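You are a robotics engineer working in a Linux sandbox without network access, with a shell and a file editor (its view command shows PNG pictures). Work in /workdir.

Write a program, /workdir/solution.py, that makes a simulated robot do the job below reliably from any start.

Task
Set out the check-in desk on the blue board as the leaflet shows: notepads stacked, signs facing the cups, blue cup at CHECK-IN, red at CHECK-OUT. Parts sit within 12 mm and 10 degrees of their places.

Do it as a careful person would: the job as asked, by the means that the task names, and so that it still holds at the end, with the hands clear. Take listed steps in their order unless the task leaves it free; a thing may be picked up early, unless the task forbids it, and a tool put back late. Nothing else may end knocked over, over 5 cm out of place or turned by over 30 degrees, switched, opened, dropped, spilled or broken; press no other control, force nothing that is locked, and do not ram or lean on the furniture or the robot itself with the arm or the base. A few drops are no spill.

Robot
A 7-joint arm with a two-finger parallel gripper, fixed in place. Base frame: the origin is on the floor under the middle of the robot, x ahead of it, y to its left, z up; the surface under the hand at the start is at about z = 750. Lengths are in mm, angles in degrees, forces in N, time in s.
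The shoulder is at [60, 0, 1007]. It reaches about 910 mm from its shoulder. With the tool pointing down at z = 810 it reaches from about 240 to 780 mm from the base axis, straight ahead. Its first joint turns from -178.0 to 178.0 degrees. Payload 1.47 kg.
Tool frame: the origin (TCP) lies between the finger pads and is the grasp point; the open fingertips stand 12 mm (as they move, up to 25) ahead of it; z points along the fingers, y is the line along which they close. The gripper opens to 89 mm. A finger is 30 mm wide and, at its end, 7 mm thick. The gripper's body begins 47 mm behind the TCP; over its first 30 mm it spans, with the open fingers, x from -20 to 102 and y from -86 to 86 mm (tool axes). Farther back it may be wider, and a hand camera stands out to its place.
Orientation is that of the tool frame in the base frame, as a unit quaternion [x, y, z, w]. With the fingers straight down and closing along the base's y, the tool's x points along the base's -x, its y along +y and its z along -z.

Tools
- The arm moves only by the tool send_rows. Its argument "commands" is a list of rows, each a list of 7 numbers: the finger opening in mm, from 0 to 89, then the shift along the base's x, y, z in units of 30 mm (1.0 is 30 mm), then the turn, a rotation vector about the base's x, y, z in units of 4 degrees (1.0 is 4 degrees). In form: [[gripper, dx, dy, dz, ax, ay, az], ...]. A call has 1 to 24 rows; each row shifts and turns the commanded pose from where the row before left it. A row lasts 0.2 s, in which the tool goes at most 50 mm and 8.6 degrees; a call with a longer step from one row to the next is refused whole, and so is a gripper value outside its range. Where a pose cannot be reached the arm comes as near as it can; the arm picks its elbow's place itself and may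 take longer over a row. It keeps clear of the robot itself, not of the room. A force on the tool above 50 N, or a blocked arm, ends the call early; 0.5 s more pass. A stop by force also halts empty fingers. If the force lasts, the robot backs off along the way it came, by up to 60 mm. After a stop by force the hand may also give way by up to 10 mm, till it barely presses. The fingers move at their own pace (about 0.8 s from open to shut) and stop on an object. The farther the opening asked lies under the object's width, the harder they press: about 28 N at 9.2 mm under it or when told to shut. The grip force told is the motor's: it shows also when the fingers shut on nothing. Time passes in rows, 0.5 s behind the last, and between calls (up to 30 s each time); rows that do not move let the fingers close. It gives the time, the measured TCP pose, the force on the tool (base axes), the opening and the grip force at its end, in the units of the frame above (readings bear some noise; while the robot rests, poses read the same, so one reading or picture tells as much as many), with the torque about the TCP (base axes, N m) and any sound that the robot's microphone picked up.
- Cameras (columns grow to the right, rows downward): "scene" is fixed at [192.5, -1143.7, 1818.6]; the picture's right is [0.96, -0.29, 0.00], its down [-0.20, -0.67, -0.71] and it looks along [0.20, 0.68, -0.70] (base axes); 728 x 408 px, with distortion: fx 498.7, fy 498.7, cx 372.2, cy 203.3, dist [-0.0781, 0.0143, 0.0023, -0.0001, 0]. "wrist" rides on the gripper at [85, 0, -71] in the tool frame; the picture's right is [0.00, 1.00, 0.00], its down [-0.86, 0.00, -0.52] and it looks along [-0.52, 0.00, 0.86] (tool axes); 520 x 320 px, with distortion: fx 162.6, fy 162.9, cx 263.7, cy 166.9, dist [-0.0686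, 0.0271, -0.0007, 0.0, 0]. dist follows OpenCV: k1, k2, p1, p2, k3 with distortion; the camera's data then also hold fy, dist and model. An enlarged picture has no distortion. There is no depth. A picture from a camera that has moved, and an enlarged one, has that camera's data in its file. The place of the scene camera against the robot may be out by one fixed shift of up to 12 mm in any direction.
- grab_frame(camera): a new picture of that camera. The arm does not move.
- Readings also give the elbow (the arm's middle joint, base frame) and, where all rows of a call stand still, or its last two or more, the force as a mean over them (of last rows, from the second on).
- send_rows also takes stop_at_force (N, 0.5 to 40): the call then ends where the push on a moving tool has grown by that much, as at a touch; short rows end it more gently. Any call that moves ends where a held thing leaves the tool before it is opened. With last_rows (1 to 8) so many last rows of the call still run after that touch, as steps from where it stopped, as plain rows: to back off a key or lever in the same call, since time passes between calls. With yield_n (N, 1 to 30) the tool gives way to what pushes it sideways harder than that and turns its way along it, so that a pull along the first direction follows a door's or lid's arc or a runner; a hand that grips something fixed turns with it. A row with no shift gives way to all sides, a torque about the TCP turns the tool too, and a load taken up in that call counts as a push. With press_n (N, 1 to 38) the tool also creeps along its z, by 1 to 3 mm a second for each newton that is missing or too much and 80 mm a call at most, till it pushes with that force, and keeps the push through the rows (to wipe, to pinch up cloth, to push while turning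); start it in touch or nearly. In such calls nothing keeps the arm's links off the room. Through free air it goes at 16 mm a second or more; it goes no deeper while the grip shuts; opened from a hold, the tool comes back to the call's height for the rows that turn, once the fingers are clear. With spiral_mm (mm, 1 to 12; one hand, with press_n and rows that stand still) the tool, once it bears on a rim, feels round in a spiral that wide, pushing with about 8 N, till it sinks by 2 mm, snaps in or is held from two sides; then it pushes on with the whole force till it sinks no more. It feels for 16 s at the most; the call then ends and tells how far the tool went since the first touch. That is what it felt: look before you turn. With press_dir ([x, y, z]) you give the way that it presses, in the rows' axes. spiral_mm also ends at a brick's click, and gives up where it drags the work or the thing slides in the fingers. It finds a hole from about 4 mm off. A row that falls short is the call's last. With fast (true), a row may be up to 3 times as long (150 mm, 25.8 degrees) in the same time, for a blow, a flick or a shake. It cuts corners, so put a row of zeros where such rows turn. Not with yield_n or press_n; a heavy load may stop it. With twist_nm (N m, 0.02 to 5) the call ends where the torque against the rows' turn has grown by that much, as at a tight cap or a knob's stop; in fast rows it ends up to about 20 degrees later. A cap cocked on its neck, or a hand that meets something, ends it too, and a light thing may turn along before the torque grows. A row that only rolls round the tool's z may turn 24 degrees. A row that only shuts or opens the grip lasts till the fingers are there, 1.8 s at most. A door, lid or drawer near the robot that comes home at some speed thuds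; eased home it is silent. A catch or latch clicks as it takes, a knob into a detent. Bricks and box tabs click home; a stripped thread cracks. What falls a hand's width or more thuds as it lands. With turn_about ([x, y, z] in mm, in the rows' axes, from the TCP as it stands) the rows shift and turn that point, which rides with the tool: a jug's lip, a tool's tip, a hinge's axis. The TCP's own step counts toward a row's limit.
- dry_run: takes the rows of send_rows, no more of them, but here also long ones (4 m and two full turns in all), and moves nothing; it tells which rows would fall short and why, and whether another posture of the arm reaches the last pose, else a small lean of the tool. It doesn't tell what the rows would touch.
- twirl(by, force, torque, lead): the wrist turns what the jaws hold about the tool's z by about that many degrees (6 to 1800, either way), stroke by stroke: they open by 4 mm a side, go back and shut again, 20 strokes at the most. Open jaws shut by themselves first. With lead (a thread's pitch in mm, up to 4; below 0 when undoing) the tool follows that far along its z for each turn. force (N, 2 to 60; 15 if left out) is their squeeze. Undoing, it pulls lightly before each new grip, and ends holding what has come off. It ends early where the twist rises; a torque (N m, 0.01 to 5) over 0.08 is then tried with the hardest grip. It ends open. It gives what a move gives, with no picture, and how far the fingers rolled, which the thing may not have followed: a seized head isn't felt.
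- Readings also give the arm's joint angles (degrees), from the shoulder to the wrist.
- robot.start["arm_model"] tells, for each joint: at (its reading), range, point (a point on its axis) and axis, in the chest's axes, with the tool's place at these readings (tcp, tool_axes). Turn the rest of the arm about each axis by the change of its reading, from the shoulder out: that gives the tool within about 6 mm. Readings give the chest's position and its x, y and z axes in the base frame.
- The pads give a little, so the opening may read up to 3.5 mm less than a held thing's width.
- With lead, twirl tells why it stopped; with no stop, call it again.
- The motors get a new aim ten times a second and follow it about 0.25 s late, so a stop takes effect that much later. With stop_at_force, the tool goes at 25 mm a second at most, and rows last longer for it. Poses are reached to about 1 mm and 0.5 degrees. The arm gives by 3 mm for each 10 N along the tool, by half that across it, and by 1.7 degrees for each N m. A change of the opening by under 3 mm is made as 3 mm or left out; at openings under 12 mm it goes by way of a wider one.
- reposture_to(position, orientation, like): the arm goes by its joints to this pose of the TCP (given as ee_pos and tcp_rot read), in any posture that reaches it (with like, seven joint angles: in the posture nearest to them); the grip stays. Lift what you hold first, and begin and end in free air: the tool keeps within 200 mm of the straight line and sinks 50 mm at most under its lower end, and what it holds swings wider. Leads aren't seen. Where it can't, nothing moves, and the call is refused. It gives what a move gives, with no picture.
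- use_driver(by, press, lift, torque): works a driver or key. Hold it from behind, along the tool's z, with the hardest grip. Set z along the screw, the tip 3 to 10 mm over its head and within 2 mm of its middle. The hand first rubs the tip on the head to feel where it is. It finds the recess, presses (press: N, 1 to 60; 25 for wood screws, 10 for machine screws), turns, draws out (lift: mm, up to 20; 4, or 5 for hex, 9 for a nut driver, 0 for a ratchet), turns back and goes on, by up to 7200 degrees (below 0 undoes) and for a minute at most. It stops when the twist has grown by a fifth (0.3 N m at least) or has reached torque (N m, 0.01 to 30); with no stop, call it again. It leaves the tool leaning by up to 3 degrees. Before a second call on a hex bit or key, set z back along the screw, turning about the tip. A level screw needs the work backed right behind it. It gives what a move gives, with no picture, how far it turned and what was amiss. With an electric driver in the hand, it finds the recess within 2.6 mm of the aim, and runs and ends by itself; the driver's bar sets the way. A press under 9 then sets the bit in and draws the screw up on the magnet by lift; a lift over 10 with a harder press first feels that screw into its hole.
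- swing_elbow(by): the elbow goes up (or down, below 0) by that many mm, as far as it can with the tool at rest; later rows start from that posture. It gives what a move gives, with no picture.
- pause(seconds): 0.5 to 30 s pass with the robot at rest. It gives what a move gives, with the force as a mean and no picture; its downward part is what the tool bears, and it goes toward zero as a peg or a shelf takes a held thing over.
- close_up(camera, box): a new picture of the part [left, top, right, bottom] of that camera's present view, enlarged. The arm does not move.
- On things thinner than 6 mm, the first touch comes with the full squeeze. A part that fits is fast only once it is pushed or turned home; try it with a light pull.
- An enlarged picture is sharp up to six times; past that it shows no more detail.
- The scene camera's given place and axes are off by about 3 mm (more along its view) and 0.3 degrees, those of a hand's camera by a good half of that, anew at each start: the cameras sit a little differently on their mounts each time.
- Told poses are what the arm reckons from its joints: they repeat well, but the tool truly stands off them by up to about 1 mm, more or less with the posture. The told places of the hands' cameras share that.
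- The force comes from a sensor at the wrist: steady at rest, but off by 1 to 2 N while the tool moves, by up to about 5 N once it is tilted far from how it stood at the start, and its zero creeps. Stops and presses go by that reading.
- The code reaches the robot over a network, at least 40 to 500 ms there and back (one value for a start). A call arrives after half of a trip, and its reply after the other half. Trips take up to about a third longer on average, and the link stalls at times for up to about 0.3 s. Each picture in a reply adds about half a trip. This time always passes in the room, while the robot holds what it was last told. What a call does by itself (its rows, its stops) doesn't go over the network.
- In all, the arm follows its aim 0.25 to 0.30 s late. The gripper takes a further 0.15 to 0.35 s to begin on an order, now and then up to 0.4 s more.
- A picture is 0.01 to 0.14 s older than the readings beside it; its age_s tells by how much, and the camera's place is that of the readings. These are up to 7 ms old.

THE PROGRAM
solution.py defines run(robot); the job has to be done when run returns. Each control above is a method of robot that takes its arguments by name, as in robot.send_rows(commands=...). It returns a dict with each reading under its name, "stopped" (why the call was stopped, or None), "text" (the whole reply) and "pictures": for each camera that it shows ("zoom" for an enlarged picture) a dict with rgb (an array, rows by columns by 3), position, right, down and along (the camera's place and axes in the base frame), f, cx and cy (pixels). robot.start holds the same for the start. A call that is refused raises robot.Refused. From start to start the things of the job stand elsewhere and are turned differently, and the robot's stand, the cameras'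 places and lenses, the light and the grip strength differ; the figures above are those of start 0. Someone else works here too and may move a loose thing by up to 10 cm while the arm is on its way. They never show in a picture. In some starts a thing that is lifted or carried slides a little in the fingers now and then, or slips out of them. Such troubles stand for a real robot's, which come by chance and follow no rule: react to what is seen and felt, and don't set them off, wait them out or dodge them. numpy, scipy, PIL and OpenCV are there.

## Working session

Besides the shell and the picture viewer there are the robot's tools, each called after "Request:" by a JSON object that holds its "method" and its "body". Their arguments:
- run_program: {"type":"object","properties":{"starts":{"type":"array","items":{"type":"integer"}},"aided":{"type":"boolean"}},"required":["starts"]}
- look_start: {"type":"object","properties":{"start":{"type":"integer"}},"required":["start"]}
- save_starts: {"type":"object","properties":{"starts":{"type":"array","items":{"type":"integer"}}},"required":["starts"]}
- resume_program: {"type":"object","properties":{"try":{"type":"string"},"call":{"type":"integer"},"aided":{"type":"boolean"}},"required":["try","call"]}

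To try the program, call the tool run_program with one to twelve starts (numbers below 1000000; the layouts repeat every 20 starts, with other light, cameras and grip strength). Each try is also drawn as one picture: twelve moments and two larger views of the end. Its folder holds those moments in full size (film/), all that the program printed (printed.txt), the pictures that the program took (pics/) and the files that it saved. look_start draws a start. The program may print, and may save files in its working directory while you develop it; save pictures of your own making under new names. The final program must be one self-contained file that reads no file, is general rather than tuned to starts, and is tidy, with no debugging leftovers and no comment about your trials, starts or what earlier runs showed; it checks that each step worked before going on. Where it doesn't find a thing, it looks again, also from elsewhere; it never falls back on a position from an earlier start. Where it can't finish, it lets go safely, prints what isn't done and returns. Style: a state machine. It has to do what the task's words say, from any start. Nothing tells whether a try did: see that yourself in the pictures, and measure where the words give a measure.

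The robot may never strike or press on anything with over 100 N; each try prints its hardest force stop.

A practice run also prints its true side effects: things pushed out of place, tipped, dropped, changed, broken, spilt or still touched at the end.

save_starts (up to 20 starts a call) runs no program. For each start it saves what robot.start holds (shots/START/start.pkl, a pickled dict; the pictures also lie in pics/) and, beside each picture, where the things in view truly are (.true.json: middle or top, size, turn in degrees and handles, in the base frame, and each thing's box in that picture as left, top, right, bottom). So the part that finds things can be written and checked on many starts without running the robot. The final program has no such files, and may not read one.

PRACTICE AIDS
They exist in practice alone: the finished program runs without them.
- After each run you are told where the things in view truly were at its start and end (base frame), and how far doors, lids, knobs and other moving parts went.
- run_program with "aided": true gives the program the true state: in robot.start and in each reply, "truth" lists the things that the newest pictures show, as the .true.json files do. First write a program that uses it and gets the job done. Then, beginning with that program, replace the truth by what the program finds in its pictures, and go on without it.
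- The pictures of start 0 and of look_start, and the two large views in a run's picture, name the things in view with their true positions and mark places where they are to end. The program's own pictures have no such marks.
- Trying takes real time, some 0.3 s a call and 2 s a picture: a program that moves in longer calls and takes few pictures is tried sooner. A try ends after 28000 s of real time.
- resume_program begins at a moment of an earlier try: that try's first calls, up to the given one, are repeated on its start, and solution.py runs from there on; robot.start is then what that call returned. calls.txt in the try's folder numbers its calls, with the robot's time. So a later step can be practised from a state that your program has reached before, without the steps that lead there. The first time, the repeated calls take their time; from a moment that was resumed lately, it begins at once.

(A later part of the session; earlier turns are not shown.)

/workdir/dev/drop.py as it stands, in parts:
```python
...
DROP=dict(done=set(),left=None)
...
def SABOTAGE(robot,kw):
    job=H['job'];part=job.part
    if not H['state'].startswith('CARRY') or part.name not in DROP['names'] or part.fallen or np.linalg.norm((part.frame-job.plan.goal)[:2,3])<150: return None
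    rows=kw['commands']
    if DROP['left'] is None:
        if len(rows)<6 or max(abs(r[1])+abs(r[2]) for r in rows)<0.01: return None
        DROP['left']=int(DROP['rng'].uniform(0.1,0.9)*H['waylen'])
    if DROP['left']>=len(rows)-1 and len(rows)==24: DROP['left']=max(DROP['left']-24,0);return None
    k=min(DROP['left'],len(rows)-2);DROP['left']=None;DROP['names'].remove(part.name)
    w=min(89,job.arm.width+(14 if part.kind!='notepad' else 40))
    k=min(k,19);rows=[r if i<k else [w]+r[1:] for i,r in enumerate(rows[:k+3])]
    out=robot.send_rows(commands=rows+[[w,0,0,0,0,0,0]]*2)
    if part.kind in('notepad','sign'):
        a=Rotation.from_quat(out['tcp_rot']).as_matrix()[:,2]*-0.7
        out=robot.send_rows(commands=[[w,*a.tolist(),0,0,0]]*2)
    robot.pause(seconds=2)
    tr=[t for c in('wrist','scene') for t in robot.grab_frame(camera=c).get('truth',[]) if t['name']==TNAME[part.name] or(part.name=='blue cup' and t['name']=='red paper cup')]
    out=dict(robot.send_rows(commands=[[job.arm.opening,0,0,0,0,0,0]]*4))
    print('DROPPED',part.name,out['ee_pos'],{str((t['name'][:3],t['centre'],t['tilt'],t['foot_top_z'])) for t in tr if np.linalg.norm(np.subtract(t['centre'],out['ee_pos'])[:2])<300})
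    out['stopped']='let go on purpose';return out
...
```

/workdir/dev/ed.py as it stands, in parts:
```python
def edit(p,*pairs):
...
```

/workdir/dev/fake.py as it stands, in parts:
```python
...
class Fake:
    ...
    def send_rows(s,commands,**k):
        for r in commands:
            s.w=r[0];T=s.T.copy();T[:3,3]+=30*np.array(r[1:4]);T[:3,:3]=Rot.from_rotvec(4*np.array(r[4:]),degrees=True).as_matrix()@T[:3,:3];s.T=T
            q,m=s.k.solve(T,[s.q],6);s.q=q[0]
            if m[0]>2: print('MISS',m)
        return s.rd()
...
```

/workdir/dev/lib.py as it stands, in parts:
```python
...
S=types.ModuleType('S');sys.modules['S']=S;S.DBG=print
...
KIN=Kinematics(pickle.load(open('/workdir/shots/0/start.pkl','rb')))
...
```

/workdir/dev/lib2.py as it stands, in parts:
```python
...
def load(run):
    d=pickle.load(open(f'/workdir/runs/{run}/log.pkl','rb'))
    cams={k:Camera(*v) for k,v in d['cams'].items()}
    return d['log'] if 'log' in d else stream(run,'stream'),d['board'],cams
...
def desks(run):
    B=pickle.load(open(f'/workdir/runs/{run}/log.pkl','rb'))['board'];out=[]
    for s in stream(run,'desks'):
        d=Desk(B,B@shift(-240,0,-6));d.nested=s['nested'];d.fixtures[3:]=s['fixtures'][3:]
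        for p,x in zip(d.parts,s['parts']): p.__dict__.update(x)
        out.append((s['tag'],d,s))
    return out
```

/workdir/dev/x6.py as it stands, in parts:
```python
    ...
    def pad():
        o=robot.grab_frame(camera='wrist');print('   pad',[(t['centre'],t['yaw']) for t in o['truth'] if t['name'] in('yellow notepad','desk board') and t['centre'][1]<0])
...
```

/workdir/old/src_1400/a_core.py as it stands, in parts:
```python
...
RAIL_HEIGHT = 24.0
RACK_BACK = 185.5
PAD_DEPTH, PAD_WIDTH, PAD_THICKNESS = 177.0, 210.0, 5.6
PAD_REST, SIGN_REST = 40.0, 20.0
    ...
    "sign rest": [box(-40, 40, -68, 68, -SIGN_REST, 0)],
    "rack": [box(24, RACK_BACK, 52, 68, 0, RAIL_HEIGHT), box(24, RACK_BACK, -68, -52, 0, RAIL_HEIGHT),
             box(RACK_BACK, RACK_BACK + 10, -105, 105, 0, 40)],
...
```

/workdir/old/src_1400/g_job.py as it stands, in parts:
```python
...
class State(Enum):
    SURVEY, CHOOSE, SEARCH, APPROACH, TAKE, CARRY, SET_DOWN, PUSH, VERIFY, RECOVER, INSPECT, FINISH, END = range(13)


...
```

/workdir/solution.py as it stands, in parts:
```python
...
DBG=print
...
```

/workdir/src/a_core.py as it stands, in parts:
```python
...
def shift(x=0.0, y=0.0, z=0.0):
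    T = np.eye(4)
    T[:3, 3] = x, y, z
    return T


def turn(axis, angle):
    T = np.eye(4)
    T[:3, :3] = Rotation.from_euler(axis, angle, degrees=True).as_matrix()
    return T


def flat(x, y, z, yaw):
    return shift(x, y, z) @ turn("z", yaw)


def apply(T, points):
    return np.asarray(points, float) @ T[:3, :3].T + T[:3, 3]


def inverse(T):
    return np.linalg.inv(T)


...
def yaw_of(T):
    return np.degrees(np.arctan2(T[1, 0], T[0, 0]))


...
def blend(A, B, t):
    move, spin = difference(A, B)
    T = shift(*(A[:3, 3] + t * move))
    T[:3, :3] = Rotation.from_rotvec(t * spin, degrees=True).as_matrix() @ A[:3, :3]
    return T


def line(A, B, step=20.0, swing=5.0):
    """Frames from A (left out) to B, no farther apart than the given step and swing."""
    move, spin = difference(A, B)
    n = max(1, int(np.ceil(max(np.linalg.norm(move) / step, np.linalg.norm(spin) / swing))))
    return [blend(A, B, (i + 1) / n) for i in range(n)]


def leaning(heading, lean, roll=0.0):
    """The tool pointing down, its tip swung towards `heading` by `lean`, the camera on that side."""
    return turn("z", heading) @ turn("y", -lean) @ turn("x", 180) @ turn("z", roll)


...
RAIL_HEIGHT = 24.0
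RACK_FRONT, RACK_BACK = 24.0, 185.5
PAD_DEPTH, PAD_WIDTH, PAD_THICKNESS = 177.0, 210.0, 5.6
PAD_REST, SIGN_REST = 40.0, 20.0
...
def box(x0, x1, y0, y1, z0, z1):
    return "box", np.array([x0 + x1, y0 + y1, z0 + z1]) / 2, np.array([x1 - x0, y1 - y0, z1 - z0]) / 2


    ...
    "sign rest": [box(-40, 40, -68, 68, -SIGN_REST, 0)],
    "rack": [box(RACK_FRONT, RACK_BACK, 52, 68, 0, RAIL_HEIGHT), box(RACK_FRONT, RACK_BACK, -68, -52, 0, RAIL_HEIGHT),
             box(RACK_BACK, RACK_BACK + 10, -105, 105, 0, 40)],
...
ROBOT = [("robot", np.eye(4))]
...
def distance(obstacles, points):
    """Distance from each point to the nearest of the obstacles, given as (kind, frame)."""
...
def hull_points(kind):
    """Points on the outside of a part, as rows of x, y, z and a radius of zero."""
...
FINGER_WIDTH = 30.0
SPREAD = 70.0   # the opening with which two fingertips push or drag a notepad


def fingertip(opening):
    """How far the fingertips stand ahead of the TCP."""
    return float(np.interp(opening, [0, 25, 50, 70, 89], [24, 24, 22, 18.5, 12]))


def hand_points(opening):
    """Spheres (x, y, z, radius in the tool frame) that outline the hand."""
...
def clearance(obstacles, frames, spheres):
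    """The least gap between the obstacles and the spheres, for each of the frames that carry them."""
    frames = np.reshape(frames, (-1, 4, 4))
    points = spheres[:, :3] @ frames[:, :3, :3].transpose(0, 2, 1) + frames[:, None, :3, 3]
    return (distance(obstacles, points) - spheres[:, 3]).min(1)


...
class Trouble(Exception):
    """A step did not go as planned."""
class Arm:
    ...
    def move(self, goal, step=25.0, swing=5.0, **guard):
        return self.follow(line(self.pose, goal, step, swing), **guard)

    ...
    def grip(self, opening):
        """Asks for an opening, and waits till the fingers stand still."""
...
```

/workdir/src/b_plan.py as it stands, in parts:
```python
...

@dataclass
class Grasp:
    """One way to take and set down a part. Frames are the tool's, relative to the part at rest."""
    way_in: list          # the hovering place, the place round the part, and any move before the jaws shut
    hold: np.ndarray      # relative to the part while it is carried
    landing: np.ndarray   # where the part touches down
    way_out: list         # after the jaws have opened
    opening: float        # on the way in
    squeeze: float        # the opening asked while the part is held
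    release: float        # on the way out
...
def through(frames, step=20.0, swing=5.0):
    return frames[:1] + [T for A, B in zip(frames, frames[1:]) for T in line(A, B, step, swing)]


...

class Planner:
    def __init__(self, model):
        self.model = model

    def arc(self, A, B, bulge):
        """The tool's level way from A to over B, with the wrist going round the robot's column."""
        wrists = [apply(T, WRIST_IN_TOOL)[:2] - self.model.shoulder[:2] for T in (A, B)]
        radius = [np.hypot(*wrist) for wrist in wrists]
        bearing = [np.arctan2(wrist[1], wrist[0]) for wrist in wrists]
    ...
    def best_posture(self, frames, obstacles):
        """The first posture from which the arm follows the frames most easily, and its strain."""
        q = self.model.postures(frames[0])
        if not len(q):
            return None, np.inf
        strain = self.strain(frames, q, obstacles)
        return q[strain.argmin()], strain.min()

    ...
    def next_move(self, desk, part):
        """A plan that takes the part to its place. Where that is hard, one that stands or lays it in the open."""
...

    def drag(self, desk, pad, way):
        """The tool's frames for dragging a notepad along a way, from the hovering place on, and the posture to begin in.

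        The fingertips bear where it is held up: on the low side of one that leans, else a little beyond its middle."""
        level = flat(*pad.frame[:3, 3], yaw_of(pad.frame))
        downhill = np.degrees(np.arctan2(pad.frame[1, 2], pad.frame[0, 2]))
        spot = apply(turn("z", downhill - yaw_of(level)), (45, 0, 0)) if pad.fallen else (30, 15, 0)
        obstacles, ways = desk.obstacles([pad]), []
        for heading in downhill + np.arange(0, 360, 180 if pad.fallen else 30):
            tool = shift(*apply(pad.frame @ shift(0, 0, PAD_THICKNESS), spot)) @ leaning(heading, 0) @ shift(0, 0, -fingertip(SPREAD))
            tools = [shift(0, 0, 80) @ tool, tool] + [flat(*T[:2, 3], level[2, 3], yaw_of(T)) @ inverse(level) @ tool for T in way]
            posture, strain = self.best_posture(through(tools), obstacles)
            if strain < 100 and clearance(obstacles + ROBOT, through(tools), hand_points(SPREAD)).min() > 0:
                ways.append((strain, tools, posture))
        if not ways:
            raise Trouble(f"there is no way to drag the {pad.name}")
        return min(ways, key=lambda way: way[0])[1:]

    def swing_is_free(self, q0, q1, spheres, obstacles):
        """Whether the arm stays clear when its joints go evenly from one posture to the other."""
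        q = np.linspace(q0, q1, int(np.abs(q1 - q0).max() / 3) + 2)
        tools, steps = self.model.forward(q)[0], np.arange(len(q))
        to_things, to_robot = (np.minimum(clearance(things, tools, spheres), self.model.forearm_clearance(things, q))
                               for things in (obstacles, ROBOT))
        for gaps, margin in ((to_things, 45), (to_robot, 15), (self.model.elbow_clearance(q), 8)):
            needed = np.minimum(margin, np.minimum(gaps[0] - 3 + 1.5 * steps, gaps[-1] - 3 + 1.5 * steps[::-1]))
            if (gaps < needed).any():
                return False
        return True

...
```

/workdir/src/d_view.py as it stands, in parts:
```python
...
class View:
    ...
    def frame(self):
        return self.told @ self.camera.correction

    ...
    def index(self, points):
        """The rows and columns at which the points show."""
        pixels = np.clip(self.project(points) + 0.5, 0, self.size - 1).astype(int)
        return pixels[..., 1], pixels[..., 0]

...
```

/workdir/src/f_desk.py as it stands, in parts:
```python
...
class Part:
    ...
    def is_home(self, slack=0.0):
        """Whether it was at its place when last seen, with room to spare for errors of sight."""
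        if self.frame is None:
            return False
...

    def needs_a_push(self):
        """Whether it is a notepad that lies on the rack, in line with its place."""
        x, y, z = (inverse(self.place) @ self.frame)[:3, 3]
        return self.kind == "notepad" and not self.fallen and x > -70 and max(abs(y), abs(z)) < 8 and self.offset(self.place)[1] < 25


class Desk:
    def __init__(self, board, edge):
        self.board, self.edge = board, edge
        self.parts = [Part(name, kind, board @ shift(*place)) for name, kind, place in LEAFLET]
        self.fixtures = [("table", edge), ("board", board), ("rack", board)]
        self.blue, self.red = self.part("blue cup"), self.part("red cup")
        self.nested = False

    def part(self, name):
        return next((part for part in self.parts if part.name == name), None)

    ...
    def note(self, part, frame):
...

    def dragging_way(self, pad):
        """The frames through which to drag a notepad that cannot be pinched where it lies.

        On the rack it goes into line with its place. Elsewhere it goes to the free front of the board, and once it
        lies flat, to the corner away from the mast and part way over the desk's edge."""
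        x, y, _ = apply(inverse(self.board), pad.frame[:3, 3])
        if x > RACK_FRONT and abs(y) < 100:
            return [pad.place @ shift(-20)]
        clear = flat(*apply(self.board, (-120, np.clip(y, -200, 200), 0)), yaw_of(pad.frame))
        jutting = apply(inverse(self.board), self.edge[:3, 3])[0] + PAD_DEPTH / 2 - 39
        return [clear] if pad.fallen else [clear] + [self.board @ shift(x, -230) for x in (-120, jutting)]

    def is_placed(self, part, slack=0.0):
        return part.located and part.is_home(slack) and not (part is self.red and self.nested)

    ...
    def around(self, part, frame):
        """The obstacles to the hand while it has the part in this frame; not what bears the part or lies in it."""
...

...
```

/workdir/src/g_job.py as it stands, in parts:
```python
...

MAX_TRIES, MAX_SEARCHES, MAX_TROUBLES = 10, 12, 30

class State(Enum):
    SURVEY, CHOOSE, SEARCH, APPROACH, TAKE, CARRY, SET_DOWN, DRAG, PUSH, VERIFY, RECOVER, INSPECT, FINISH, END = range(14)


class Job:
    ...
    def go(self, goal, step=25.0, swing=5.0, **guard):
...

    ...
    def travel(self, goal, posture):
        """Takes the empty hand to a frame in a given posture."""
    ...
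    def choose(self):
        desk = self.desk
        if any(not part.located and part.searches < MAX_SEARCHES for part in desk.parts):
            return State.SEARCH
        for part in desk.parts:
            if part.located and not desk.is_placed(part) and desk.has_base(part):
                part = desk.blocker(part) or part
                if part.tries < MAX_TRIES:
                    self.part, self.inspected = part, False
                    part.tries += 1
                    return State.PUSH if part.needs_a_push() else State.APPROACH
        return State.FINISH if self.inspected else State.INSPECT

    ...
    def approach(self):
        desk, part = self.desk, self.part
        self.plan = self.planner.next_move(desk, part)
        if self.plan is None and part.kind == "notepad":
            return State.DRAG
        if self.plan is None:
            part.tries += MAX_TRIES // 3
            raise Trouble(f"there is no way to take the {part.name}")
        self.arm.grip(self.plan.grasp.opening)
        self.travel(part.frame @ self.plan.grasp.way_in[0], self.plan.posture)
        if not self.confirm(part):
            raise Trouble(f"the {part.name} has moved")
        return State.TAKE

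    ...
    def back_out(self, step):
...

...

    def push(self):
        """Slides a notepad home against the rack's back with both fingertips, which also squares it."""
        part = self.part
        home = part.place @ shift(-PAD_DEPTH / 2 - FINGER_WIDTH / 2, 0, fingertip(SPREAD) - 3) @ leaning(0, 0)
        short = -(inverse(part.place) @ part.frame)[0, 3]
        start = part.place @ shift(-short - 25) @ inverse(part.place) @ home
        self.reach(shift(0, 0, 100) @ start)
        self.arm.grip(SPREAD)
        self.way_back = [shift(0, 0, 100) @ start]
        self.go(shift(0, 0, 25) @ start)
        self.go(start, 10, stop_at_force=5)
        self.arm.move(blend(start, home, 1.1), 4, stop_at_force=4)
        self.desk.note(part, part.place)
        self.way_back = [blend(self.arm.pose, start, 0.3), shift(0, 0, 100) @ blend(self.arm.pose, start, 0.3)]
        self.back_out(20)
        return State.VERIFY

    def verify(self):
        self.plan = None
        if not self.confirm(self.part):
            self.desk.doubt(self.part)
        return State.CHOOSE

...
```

```bash
cd /workdir; cat > /tmp/e.py <<'E'
import sys,re;sys.path.insert(0,'dev')
from ed import edit
def between(f,a,b):
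    s=open(f).read();i=s.index(a);return s[i:s.index(b,i)]
edit('src/a_core.py',('''SPREAD = 70.0   # the opening with which two fingertips push or drag a notepad
''',''),('box(RACK_FRONT, RACK_BACK, 52, 68, 0, RAIL_HEIGHT), box(RACK_FRONT, RACK_BACK, -68','box(24, RACK_BACK, 52, 68, 0, RAIL_HEIGHT), box(24, RACK_BACK, -68'),
('RACK_FRONT, RACK_BACK = 24.0, 185.5\n','RACK_BACK = 185.5\n'))
edit('src/b_plan.py',(between('src/b_plan.py','    def drag(self','    def swing_is_free'),'''    def push(self, desk, pad):
        """The first push of a notepad that there is room for, with a fingertip on either side of its middle."""
        stances = [(opening, side) for side in (0, 12, -12, 24, -24, 36, -36) for opening in (70, 88, 45) if opening / 2 - abs(side) > 5]
        for heading, goal in desk.pushes(pad):
            lane, obstacles = flat(*pad.frame[:2, 3], 0, yaw_of(goal) + heading), desk.around(pad, goal)
            now, then = (apply(inverse(lane) @ T, hull_points(pad.kind)[:, :3]) for T in (pad.frame, goal))
            end = then[:, 0].min() + 6 * (goal is pad.place)   # the rack's back stops it
            for highest, (opening, side), depth, gap, roll in itertools.product((goal[2, 3], np.inf), stances, (3, -1.2), (25, 7), (0, 180)):
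                edge = now[np.abs(now[:, 1] - side) < opening / 2 + 14]
                start, _, height = edge[edge[:, 0] < edge[:, 0].min() + 15].min(0)
                way = [lane @ shift(x - FINGER_WIDTH / 2, side, min(height, highest) - depth + fingertip(opening) + up) @ leaning(0, 0, roll)
                       for x, up in ((start - gap, 100), (start - gap, 0), (end, 0))]
                if clearance(obstacles + ROBOT, through(way), hand_points(opening)).min() > 0.5:
                    posture, strain = self.best_posture(through(way), obstacles)
                    if strain < 30:
                        DBG("  push", heading, goal[:3, 3].round(), opening, side, depth, gap, roll, round(strain), way[1][:3, 3].round())
                        return Push(way, opening, posture, goal)
        raise Trouble(f"there is no way to push the {pad.name}")

'''),
('''class Planner:''','''@dataclass
class Push:
    way: list             # the tool's frames: hovering, behind the part, and at the end
    opening: float
    posture: np.ndarray   # at the hovering place
    goal: np.ndarray      # the part's frame at the end


class Planner:'''))
edit('src/f_desk.py',(between('src/f_desk.py','\n    def needs_a_push','\n\nclass Desk'),''),
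(between('src/f_desk.py','    def dragging_way','    def is_placed'),'''    def berth(self, pad):
        """Where to push a notepad, and how far beyond that it is free to go sideways.

        It goes squarely onto the rack or the rest that bears it. One that lies flat cannot be pinched till it juts
        over the desk's edge; the arm has room for that at the board's right corner."""
        if pad.frame[2, 3] > self.board[2, 3] + 6:
            for kind, T, berth, lane in (("rack", self.board, pad.place, -20), ("notepad rest", pad.origin, pad.origin, 0)):
                if distance([(pad.kind, pad.frame)], apply(T, hull_points(kind)[:, :3])).min() < 15:
                    return berth, lane
        return self.board @ shift(apply(inverse(self.board), self.edge[:3, 3])[0] + PAD_DEPTH / 2 - 39, -230), 75

    def pushes(self, pad):
        """Straight pushes that take a notepad towards its berth, as headings and goals; the last runs along its line."""
        berth, lane = self.berth(pad)
        x, y, _ = apply(inverse(berth), pad.frame[:3, 3])
        if abs(y) < 7:
            return [(180 * (x > 5), berth)]
        pushes = [(-90 * np.sign(y), berth @ shift(x))]
        if abs(x - lane) > 10:
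            pushes.insert(int(x < lane + 45), (180 * (x > lane), berth @ shift(lane, y)))
        return pushes

'''))
edit('src/g_job.py',
('SET_DOWN, DRAG, PUSH, VERIFY, RECOVER, INSPECT, FINISH, END = range(14)','SET_DOWN, PUSH, VERIFY, RECOVER, INSPECT, FINISH, END = range(13)'),
('MAX_TRIES, MAX_SEARCHES, MAX_TROUBLES = 10, 12, 30','MAX_TRIES, MAX_SEARCHES, MAX_TROUBLES = 12, 12, 30'),
('''                    return State.PUSH if part.needs_a_push() else State.APPROACH''','''                    return State.PUSH if part.kind == "notepad" and desk.berth(part)[0] is part.place else State.APPROACH'''),
('return State.DRAG','return State.PUSH'),
(between('src/g_job.py','    def drag(self','    def verify'),'''    def push(self):
        """Slides a notepad by its edge with both fingertips, which also squares it."""
        push = self.planner.push(self.desk, self.part)
        hover, start, end = push.way
        self.travel(hover, push.posture)
        self.arm.grip(push.opening)
        self.way_back = [hover]
        self.go(shift(0, 0, 25) @ start)
        self.go(start, 10, stop_at_force=5)
        self.arm.move(end, 4, stop_at_force=4)
        self.desk.note(self.part, push.goal)
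        self.way_back = [shift(0, 0, rise) @ blend(self.arm.pose, start, 0.3) for rise in (0, 100)]
        self.back_out(20)
        return State.VERIFY

'''))
edit('dev/drop.py',('''        a=Rotation.from_quat(out['tcp_rot']).as_matrix()[:,2]*-0.7
        out=robot.send_rows(commands=[[w,*a.tolist(),0,0,0]]*2)''','''        a=Rotation.from_quat(out['tcp_rot']).as_matrix()[:,2]*-0.7
        out=robot.send_rows(commands=[[w,*a.tolist(),0,0,0]]*2)
        if part.kind=='notepad': out=robot.send_rows(commands=[[w,a[0]*1.5,a[1]*1.5,0.3,0,0,0]]*2)'''),
("if part.name not in DROP","if part.name not in DROP") if 0 else ("H['waylen'])","H['waylen'])"))
E
python3 /tmp/e.py; cd dev; cat > t53.py <<'E'
from lib2 import *
S.DBG=print
P=Planner(KIN)
def lean(T,ax,deg): return T@turn(ax,deg)
for run in sys.argv[1:]:
    B=load(run)[1];print(run,B[:3,3].round())
    d=[x for x in desks(run) if x[0]=='APPROACH lower notepad'][0][1];p=d.part('lower notepad');p.taken=True;s=np.sign(p.origin[1,3]-B[1,3])
    cases={'normal':p.place@shift(-26),'146':B@flat(46,-30,24,6),'home+y':B@flat(97,12,24,0),'flat right':B@flat(-60,-188,0,-2),'flat left':B@flat(-80,170,0,10),
      'lean rails':B@flat(-10,20,17,4)@turn('y',-11),'lean eraser':B@flat(-20,-190,17.5,0)@turn('y',-11.3),'lean rest':p.origin@shift(15,-s*115,-10)@turn('x',s*13)}
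    for k,T in cases.items():
        print(' ',k);d.note(p,T);t0=time.time()
        for i in range(6):
            if p.is_home(): break
            if d.berth(p)[0] is not p.place:
                S.DBG=lambda *a:None;pl=P.next_move(d,p);S.DBG=print
                if pl: print('  pinch',round(pl.cost));break
            try: d.note(p,P.push(d,p).goal)
            except Trouble as e: print('  ',e);break
        print('     s',round(time.time()-t0,1))
E
OMP_NUM_THREADS=1 python3 t53.py 029_start151 029_start146 030_start152 2>&1 | cut -c1-200
```

```text
029_start151 [445.   0. 756.]
  normal
  push 0 [542.   0. 780.] 70 0 3 25 0 0 [387.   0. 795.]
     s 0.0
  146
  push 90.0 [491.   0. 780.] 45 -12 3 7 0 1 [ 503. -157.  799.]
  push 0 [542.   0. 780.] 70 0 3 25 0 0 [362.   0. 795.]
     s 0.5
  home+y
   there is no way to push the lower notepad
     s 2.9
  flat right
  push 180 [ 330. -188.  756.] 88 0 -1.2 25 0 14 [ 516. -188.  769.]
  push -90.0 [ 330. -230.  756.] 70 0 -1.2 25 0 3 [330. -43. 776.]
  push 180 [ 255. -230.  756.] 70 0 -1.2 25 0 6 [ 459. -230.  776.]
  pinch 10
     s 6.9
  flat left
  push 180 [329. 170. 756.] 70 0 -1.2 7 0 15 [485. 170. 776.]
   there is no way to push the lower notepad
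     s 6.4
  lean rails
  push -90.0 [435.   0. 780.] 70 0 3 25 0 1 [435. 168. 781.]
  push 0 [542.   0. 780.] 70 0 3 25 0 5 [306.   0. 795.]
     s 0.1
  lean eraser
  push 180 [ 330. -190.  756.] 88 0 -1.2 25 0 15 [ 552. -190.  769.]
  push -90.0 [ 330. -230.  756.] 70 0 -1.2 25 0 3 [330. -45. 776.]
  push 180 [ 255. -230.  756.] 70 0 -1.2 25 0 6 [ 459. -230.  776.]
  pinch 10
     s 3.6
  lean rest
  pinch 9
     s 1.7
029_start146 [ 444. -100.  756.]
  normal
  push 0 [ 541. -100.  780.] 70 0 3 25 0 0 [ 386. -100.  795.]
     s 0.1
  146
  push 90.0 [ 490. -100.  780.] 45 -12 3 7 0 1 [ 502. -257.  799.]
  push 0 [ 541. -100.  780.] 70 0 3 25 0 0 [ 361. -100.  795.]
     s 0.5
  home+y
   there is no way to push the lower notepad
     s 2.6
  flat right
  push 180 [ 329. -288.  756.] 88 0 -1.2 25 0 4 [ 515. -288.  770.]
  push -90.0 [ 329. -330.  756.] 70 0 -1.2 25 0 1 [ 329. -143.  776.]
  push 180 [ 254. -330.  756.] 70 0 -1.2 25 0 1 [ 458. -330.  776.]
  pinch 5
     s 1.1
  flat left
  push 180 [329.  70. 756.] 70 0 -1.2 7 0 23 [484.  70. 776.]
   there is no way to push the lower notepad
     s 5.7
  lean rails
  push -90.0 [ 434. -100.  780.] 70 0 3 25 0 1 [434.  68. 781.]
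  push 0 [ 541. -100.  780.] 70 0 3 25 0 3 [ 305. -100.  795.]
     s 0.1
  lean eraser
  push 180 [ 329. -290.  756.] 88 0 -1.2 25 0 6 [ 552. -290.  770.]
  push -90.0 [ 329. -330.  756.] 70 0 -1.2 25 0 1 [ 329. -145.  776.]
  push 180 [ 254. -330.  756.] 70 0 -1.2 25 0 1 [ 458. -330.  776.]
  pinch 5
     s 1.3
  lean rest
  pinch 5
     s 1.4
030_start152 [ 445. -200.  756.]
  normal
  push 0 [ 542. -200.  780.] 70 0 3 25 0 0 [ 387. -200.  795.]
     s 0.0
  146
  push 90.0 [ 491. -200.  780.] 45 -12 3 7 0 1 [ 503. -358.  799.]
  push 0 [ 542. -200.  780.] 70 0 3 25 0 0 [ 362. -200.  795.]
     s 0.4
  home+y
   there is no way to push the lower notepad
     s 1.9
  flat right
  push 180 [ 329. -388.  756.] 88 0 -1.2 25 0 1 [ 516. -388.  770.]
  push -90.0 [ 329. -430.  756.] 70 0 -1.2 25 0 0 [ 329. -243.  776.]
  push 180 [ 254. -430.  756.] 70 0 -1.2 25 0 1 [ 458. -430.  776.]
  pinch 2
     s 0.9
  flat left
  push -90.0 [ 365. -430.  756.] 70 0 -1.2 25 0 1 [365. 124. 776.]
  push 180 [ 254. -430.  756.] 70 -24 -1.2 25 0 1 [ 494. -406.  776.]
  pinch 2
     s 2.2
  lean rails
  push -90.0 [ 435. -200.  780.] 70 0 3 25 0 1 [435. -33. 781.]
  push 0 [ 542. -200.  780.] 70 0 3 25 0 0 [ 306. -200.  795.]
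     s 0.3
  lean eraser
  push 180 [ 329. -390.  756.] 88 0 -1.2 25 0 1 [ 552. -390.  770.]
  push -90.0 [ 329. -430.  756.] 70 0 -1.2 25 0 0 [ 329. -245.  776.]
  push 180 [ 254. -430.  756.] 70 0 -1.2 25 0 1 [ 458. -430.  776.]
  pinch 2
     s 2.2
  lean rest
  push 90.0 [355. 230. 790.] 70 0 -1.2 25 0 1 [369. -29. 776.]
  pinch 18
     s 12.6
```

```bash
cd /workdir && ls && wc -l src/*.py && cat build.sh && cat src/a_core.py
```

```text
__pycache__
build.sh
dev
old
pics
runs
shots
solution.py
src
start0
   374 src/a_core.py
   387 src/b_plan.py
   166 src/c_see.py
   234 src/d_view.py
   213 src/e_find.py
   272 src/f_desk.py
   380 src/g_job.py
  2026 total
#!/bin/bash
# ./build.sh dev [extra files]  -> solution.py with harness;  ./build.sh final -> stripped
cd /workdir
if [ "$1" = dev ]; then shift; cat src/[a-g]_*.py dev/harness.py "$@" > solution.py
else cat src/[a-g]_*.py | grep -v '^ *DBG(' > solution.py; fi
python3 -m py_compile solution.py && wc -l solution.py
"""Sets out the check-in desk on the blue board, in the order of the leaflet."""
import itertools
from dataclasses import dataclass, replace
from enum import Enum
from functools import cache, cached_property

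import cv2
import numpy as np
from scipy.spatial import ConvexHull
from scipy.spatial.transform import Rotation

# --------------------------------------------------------------------------
# Frames (4 x 4 matrices; mm and degrees)
# --------------------------------------------------------------------------


def shift(x=0.0, y=0.0, z=0.0):
    T = np.eye(4)
    T[:3, 3] = x, y, z
    return T


def turn(axis, angle):
    T = np.eye(4)
    T[:3, :3] = Rotation.from_euler(axis, angle, degrees=True).as_matrix()
    return T


def flat(x, y, z, yaw):
    return shift(x, y, z) @ turn("z", yaw)


def apply(T, points):
    return np.asarray(points, float) @ T[:3, :3].T + T[:3, 3]


def inverse(T):
    return np.linalg.inv(T)


def wrap(angle):
    return (angle + 180.0) % 360.0 - 180.0


def yaw_of(T):
    return np.degrees(np.arctan2(T[1, 0], T[0, 0]))


def tilt_of(T):
    return np.degrees(np.arccos(np.clip(T[2, 2], -1, 1)))


def difference(A, B):
    """The shift and the rotation vector that lead from frame A to frame B."""
    return B[:3, 3] - A[:3, 3], Rotation.from_matrix(B[:3, :3] @ A[:3, :3].T).as_rotvec(degrees=True)


def blend(A, B, t):
    move, spin = difference(A, B)
    T = shift(*(A[:3, 3] + t * move))
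    T[:3, :3] = Rotation.from_rotvec(t * spin, degrees=True).as_matrix() @ A[:3, :3]
    return T


def line(A, B, step=20.0, swing=5.0):
    """Frames from A (left out) to B, no farther apart than the given step and swing."""
    move, spin = difference(A, B)
    n = max(1, int(np.ceil(max(np.linalg.norm(move) / step, np.linalg.norm(spin) / swing))))
    return [blend(A, B, (i + 1) / n) for i in range(n)]


def leaning(heading, lean, roll=0.0):
    """The tool pointing down, its tip swung towards `heading` by `lean`, the camera on that side."""
    return turn("z", heading) @ turn("y", -lean) @ turn("x", 180) @ turn("z", roll)


# --------------------------------------------------------------------------
# Shapes of the parts, and their places as the leaflet shows them
# --------------------------------------------------------------------------

TABLE = 750.0
BOARD_THICKNESS = 6.0
RAIL_HEIGHT = 24.0
RACK_BACK = 185.5
PAD_DEPTH, PAD_WIDTH, PAD_THICKNESS = 177.0, 210.0, 5.6
PAD_REST, SIGN_REST = 40.0, 20.0
SIGN_DEPTH, SIGN_WIDTH, SIGN_FACE, SIGN_LEAN = 67.0, 206.0, 55.5, 34.0
SIGN_SAG = 2.0   # a sign that hangs by its face lands this much nearer
HOLDER_FLOOR, NESTING = 4.0, 8.3


def box(x0, x1, y0, y1, z0, z1):
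    return "box", np.array([x0 + x1, y0 + y1, z0 + z1]) / 2, np.array([x1 - x0, y1 - y0, z1 - z0]) / 2


def drum(radius, z0, z1):
    return "drum", np.array([0, 0, z0 + z1]) / 2, np.array([radius, radius, (z1 - z0) / 2])


# A part's frame lies in the middle of its foot, with x pointing away from the robot once it is placed.
SOLIDS = {
    "pot": [drum(46, 0, 100)],
    "eraser": [box(-70, 70, -26, 26, 0, 38)],
    "notepad": [box(-89, 89, -105, 105, 0, 6)],
    "sign": [box(-34, 34, -103, 103, 0, 2), box(-34, -14, -103, 103, 0, 28), box(-18, 0, -103, 103, 0, 47)],
    "holder": [drum(30, 0, 31)],
    "cup": [drum(29, 0, 40), drum(34, 40, 80)],
    "gel": [drum(21, 0, 80), drum(13, 80, 104)],
    "notepad rest": [box(-60, 60, 52, 68, -PAD_REST, 0), box(-60, 60, -68, -52, -PAD_REST, 0),
                     box(-22, 22, -52, 52, -PAD_REST, 8 - PAD_REST)],
    "sign rest": [box(-40, 40, -68, 68, -SIGN_REST, 0)],
    "rack": [box(24, RACK_BACK, 52, 68, 0, RAIL_HEIGHT), box(24, RACK_BACK, -68, -52, 0, RAIL_HEIGHT),
             box(RACK_BACK, RACK_BACK + 10, -105, 105, 0, 40)],
    "board": [box(-200, 200, -270, 270, -200, 0)],
    "table": [box(0, 3000, -2000, 2000, -500, 0)],   # from its near edge on
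    "robot": [(shape, middle + offset, half) for offset, (shape, middle, half) in (
        ((60, 0, 0), drum(66, 700, 1067)), ((-105, 178, 0), drum(30, 700, 1600)),
        ((0, 0, 0), box(-140, 160, -125, 235, 600, 742)))],
    "screen": [box(0, 200, -270, 270, -50, 300)],
}
MAST = np.array([(-105, 178, 740), (-105, 178, 1600)])
ROBOT = [("robot", np.eye(4))]
GROUND = ("table", "board")
ROUND = ("pot", "holder", "cup", "gel")
PAD_PLACE = RACK_BACK - PAD_DEPTH / 2
OVERHANG = {"lower notepad": 26, "upper notepad": 42}   # how far short of its place each is set down

# Name, kind and place in the board's frame, in the order of the leaflet's steps.
LEAFLET = [
    ("pen pot", "pot", (115, 200, 0)),
    ("eraser", "eraser", (115, -200, 0)),
    ("lower notepad", "notepad", (PAD_PLACE, 0, RAIL_HEIGHT)),
    ("upper notepad", "notepad", (PAD_PLACE, 0, RAIL_HEIGHT + PAD_THICKNESS)),
    ("CHECK-IN sign", "sign", (-50, 150, 0)),
    ("CHECK-OUT sign", "sign", (-50, -150, 0)),
    ("CHECK-IN holder", "holder", (-140, 150, 0)),
    ("CHECK-OUT holder", "holder", (-140, -150, 0)),
    ("blue cup", "cup", (-140, 150, HOLDER_FLOOR)),
    ("red cup", "cup", (-140, -150, HOLDER_FLOOR)),
    ("hand gel", "gel", (-140, 0, 0)),
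]


def distance(obstacles, points):
    """Distance from each point to the nearest of the obstacles, given as (kind, frame)."""
    nearest = np.full(points.shape[:-1], np.inf)
    for kind, T in obstacles:
        local = (points - T[:3, 3]) @ T[:3, :3]
        for shape, middle, half in SOLIDS[kind]:
            d = np.abs(local - middle)
            if shape == "drum":
                d = np.stack([np.hypot(d[..., 0], d[..., 1]), d[..., 2]], -1) - half[1:]
            else:
                d = d - half
            nearest = np.minimum(nearest, np.linalg.norm(np.maximum(d, 0), axis=-1) + np.minimum(d.max(-1), 0))
    return nearest


def hull_points(kind):
    """Points on the outside of a part, as rows of x, y, z and a radius of zero."""
    points = []
    for shape, middle, half in SOLIDS[kind]:
        if shape == "drum":
            angles = np.radians(np.arange(0, 360, 30))
            unit = [(np.cos(a), np.sin(a), z) for a in angles for z in (-1, 0, 1)] + [(0, 0, -1)]
        else:
            unit = list(itertools.product(*(np.linspace(-1, 1, 2 + int(h / 13)) for h in half)))
        points.append(middle + half * np.array(unit))
    return np.pad(np.vstack(points), ((0, 0), (0, 1)))


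# --------------------------------------------------------------------------
# Model of the hand and the arm
# --------------------------------------------------------------------------

CAMERA_IN_TOOL = np.array([85.0, 0.0, -71.0])
WRIST_IN_TOOL = np.array([0.0, 0.0, -247.0])
FINGER_WIDTH = 30.0


def fingertip(opening):
    """How far the fingertips stand ahead of the TCP."""
    return float(np.interp(opening, [0, 25, 50, 70, 89], [24, 24, 22, 18.5, 12]))


def hand_points(opening):
    """Spheres (x, y, z, radius in the tool frame) that outline the hand."""
    tip, half = fingertip(opening), opening / 2
    knuckle_y = np.interp(opening, [4, 25, 50, 89], [54, 63, 73, 86])
    knuckle_z = np.interp(opening, [4, 25, 50, 89], [-39, -42, -52, -70])
    side = [(x, half + y, tip - z, 0) for x in (-15, 0, 15) for y in (0, 7) for z in (0, 20, 40)]
    side += [(x, half + 14, tip - z, 0) for x in (-8, 8) for z in (9, 28)]
    side += [(0, half + 12, tip - 47, 10), (0, half + 26, tip - 60, 9),
             (0, knuckle_y - 5, knuckle_z - 5, 7), (0, knuckle_y - 9, knuckle_z - 18, 8)]
    side += [(x * hx, y, z, 8) for z, hx in ((-55, 16), (-80, 20), (-110, 25), (-145, 29))
             for x in (-1, 0, 1) for y in (15, 42)]
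    side += [(-55, 17, z, 0) for z in (-82, -120)]
    side = np.array(side, float)
    rest = [(91, 0, -84, 23), (60, 0, -110, 10), (0, 0, -180, 48), (0, 0, -220, 46), (0, 0, -260, 50)]
    return np.vstack([side, side * [1, -1, 1, 1], rest])


def clearance(obstacles, frames, spheres):
    """The least gap between the obstacles and the spheres, for each of the frames that carry them."""
    frames = np.reshape(frames, (-1, 4, 4))
    points = spheres[:, :3] @ frames[:, :3, :3].transpose(0, 2, 1) + frames[:, None, :3, 3]
    return (distance(obstacles, points) - spheres[:, 3]).min(1)


class Kinematics:
    """Forward and inverse kinematics for many postures at once."""

    def __init__(self, start):
        model = start["arm_model"]
        chest = shift(*start["chest position"])
        chest[:3, :3] = np.array(start["chest axes"], float).T
        self.zero = np.array(model["at"], float)
        self.low, self.high = np.array(model["range"], float).T
        self.points = apply(chest, model["point"])
        axes = np.array(model["axis"], float) @ chest[:3, :3].T
        self.axes = axes / np.linalg.norm(axes, axis=1, keepdims=True)
        self.tool = shift(*apply(chest, model["tcp"]))
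        self.tool[:3, :3] = Rotation.from_matrix(chest[:3, :3] @ np.array(model["tool_axes"], float).T).as_matrix()
        self.shoulder = self.points[1]

    def forward(self, q):
        """Tool frames, and a point and the axis of each joint."""
        R, t = np.tile(np.eye(3), (len(q), 1, 1)), np.zeros((len(q), 3))
        points, axes = [], []
        for i in range(7):
            points.append(R @ self.points[i] + t)
            axes.append(R @ self.axes[i])
            R = R @ Rotation.from_rotvec(np.outer(q[:, i] - self.zero[i], self.axes[i]), degrees=True).as_matrix()
            t = points[-1] - R @ self.points[i]
        T = np.tile(np.eye(4), (len(q), 1, 1))
        T[:, :3, :3], T[:, :3, 3] = R, t
        return T @ self.tool, np.stack(points, 1), np.stack(axes, 1)

    def solve(self, goal, q, rounds=40):
        """Postures near q that reach the goal, with the elbow kept up; and by how much they miss it."""
        q = np.array(q, float)
        for i in range(rounds + 1):
            T, points, axes = self.forward(q)
            spin = Rotation.from_matrix(goal[:3, :3] @ T[:, :3, :3].transpose(0, 2, 1)).as_rotvec()
            error = np.hstack([goal[:3, 3] - T[:, :3, 3], 200 * spin])
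            if i == rounds:
                return q, np.linalg.norm(error, axis=1)
            J = np.concatenate([np.cross(axes, T[:, None, :3, 3] - points), 200 * axes], 2).transpose(0, 2, 1)
            J_inv = J.transpose(0, 2, 1) @ np.linalg.inv(J @ J.transpose(0, 2, 1) + 50 * np.eye(6))
            wish = 0.3 * (np.clip(self.low + 20 - q, 0, None) - np.clip(q - self.high + 20, 0, None))
            wish[:, 2] -= 0.15 * q[:, 2]
            wish = wish[..., None] * (i < rounds - 2)
            step = (np.degrees(J_inv @ error[..., None]) + wish - J_inv @ J @ wish)[..., 0]
            step *= 20 / np.maximum(np.abs(step).max(1, keepdims=True), 20)
            q = np.clip(q + step, self.low + 2, self.high - 2)

    def bearing(self, point):
        return np.degrees(np.arctan2(point[1] - self.shoulder[1], point[0] - self.shoulder[0]))

    def postures(self, goal):
        """The distinct elbow-up postures that reach the goal."""
        heading = self.bearing(apply(goal, WRIST_IN_TOOL))
        seeds = [(heading, 10, 0, 110, q5, q6, q7)
                 for q5, q6 in ((0, 60), (0, -40), (90, 70), (-90, 70), (70, -60), (-70, -60)) for q7 in (-100, 0, 100)]
        q, miss = self.solve(goal, seeds)
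        found = []
        for posture in q[(miss < 1) & (np.abs(q[:, 2]) < 60)]:
            if all(np.abs(posture - other).max() > 25 for other in found):
                found.append(posture)
        return np.reshape(found, (-1, 7))

    def follow(self, frames, q):
        """Postures along a path (step, posture, joint) from each first posture, and the strain of each."""
        track, strain = [], np.zeros(len(q))
        for T in frames:
            reached, miss = self.solve(T, q, 5)
            margin = np.minimum(reached - self.low, self.high - reached)
            strain = np.maximum(strain, 10 * miss + np.clip(np.abs(reached - q).max(1) - 12, 0, None)
                                + np.clip([25, 20, 25, 8, 25, 15, 30] - margin, 0, None).sum(1)
                                + 0.5 * np.abs(reached[:, 3] - reached[:, 3].clip(45, 164)))
            q = reached
            track.append(q)
        return np.array(track), strain

    def forearm_clearance(self, obstacles, q):
        _, points, axes = self.forward(q)
        spheres = [points[:, 4] - axes[:, 4] * back for back in (0, 70, 140, 210)]
        return (distance(obstacles, np.stack(spheres, 1)) - [60, 48, 48, 52]).min(1)

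    def elbow_clearance(self, q):
        return (distance(ROBOT, self.forward(q)[1][:, 2:4]) - [30, 58]).min(1)


# --------------------------------------------------------------------------
# Moving the arm
# --------------------------------------------------------------------------


class Trouble(Exception):
    """A step did not go as planned."""


class Arm:
    def __init__(self, robot):
        self.robot = robot
        self.model = Kinematics(robot.start)
        self.reading = robot.start
        self.opening = float(robot.start["width"])

    @property
    def pose(self):
        T = shift(*self.reading["ee_pos"])
        T[:3, :3] = Rotation.from_quat(self.reading["tcp_rot"]).as_matrix()
        return T

    @property
    def joints(self):
        return np.array(self.reading["joint angles"], float)

    @property
    def width(self):
        return self.reading["width"]

    @property
    def force(self):
        return np.array(self.reading["contact_force"], float)

    def rows(self, frames):
        rows, last = [], self.pose
        for goal in frames:
            for T in line(last, goal, 45, 8):
                move, spin = difference(last, T)
                rows.append([self.opening, *(move / 30).tolist(), *(spin / 4).tolist()])
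                last = T
        return rows

    def follow(self, frames, **guard):
        """Runs through the frames, one a row. Tells why it was stopped, or None."""
        rows = self.rows(frames) + [[self.opening] + [0.0] * 6]
        for i in range(0, len(rows), 24):
            self.reading = self.robot.send_rows(commands=rows[i:i + 24], **guard)
            if self.reading["stopped"]:
                DBG("stopped:", self.reading["stopped"], self.reading["ee_pos"], self.force)
                return self.reading["stopped"]
        DBG("  at", np.round(frames[-1][:3, 3], 1), "err", *np.round(difference(frames[-1], self.pose), 1), "F", self.force, "w", self.width, "q", self.joints.round().astype(int))
        return None

    def move(self, goal, step=25.0, swing=5.0, **guard):
        return self.follow(line(self.pose, goal, step, swing), **guard)

    def misses(self, goal, by=4.0):
        move, spin = difference(self.pose, goal)
        return np.linalg.norm(move) > by or np.linalg.norm(spin) > by / 2

    def grip(self, opening):
        """Asks for an opening, and waits till the fingers stand still."""
        self.opening = float(opening)
        self.reading = self.robot.send_rows(commands=[[self.opening] + [0.0] * 6] * 3)
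        for _ in range(4):
            before = self.width
            self.rest()
            if abs(self.width - before) < 2:
                break
        DBG("  grip", opening, "->", self.width, self.reading["gripper_force"], "F", self.force, self.reading["wrist_torque"], self.reading["ee_pos"])

    def rest(self, seconds=0.5):
        self.reading = self.robot.pause(seconds=seconds)

    def reposture(self, goal, q):
        self.reading = self.robot.reposture_to(
            position=goal[:3, 3].tolist(), orientation=Rotation.from_matrix(goal[:3, :3]).as_quat().tolist(),
            like=np.round(q, 1).tolist())
        DBG("  repo", np.round(goal[:3, 3], 1), "err", *np.round(difference(goal, self.pose), 1), "want", np.round(q).astype(int), "q", self.joints.round().astype(int), self.reading["stopped"])
        return self.reading["stopped"]
```

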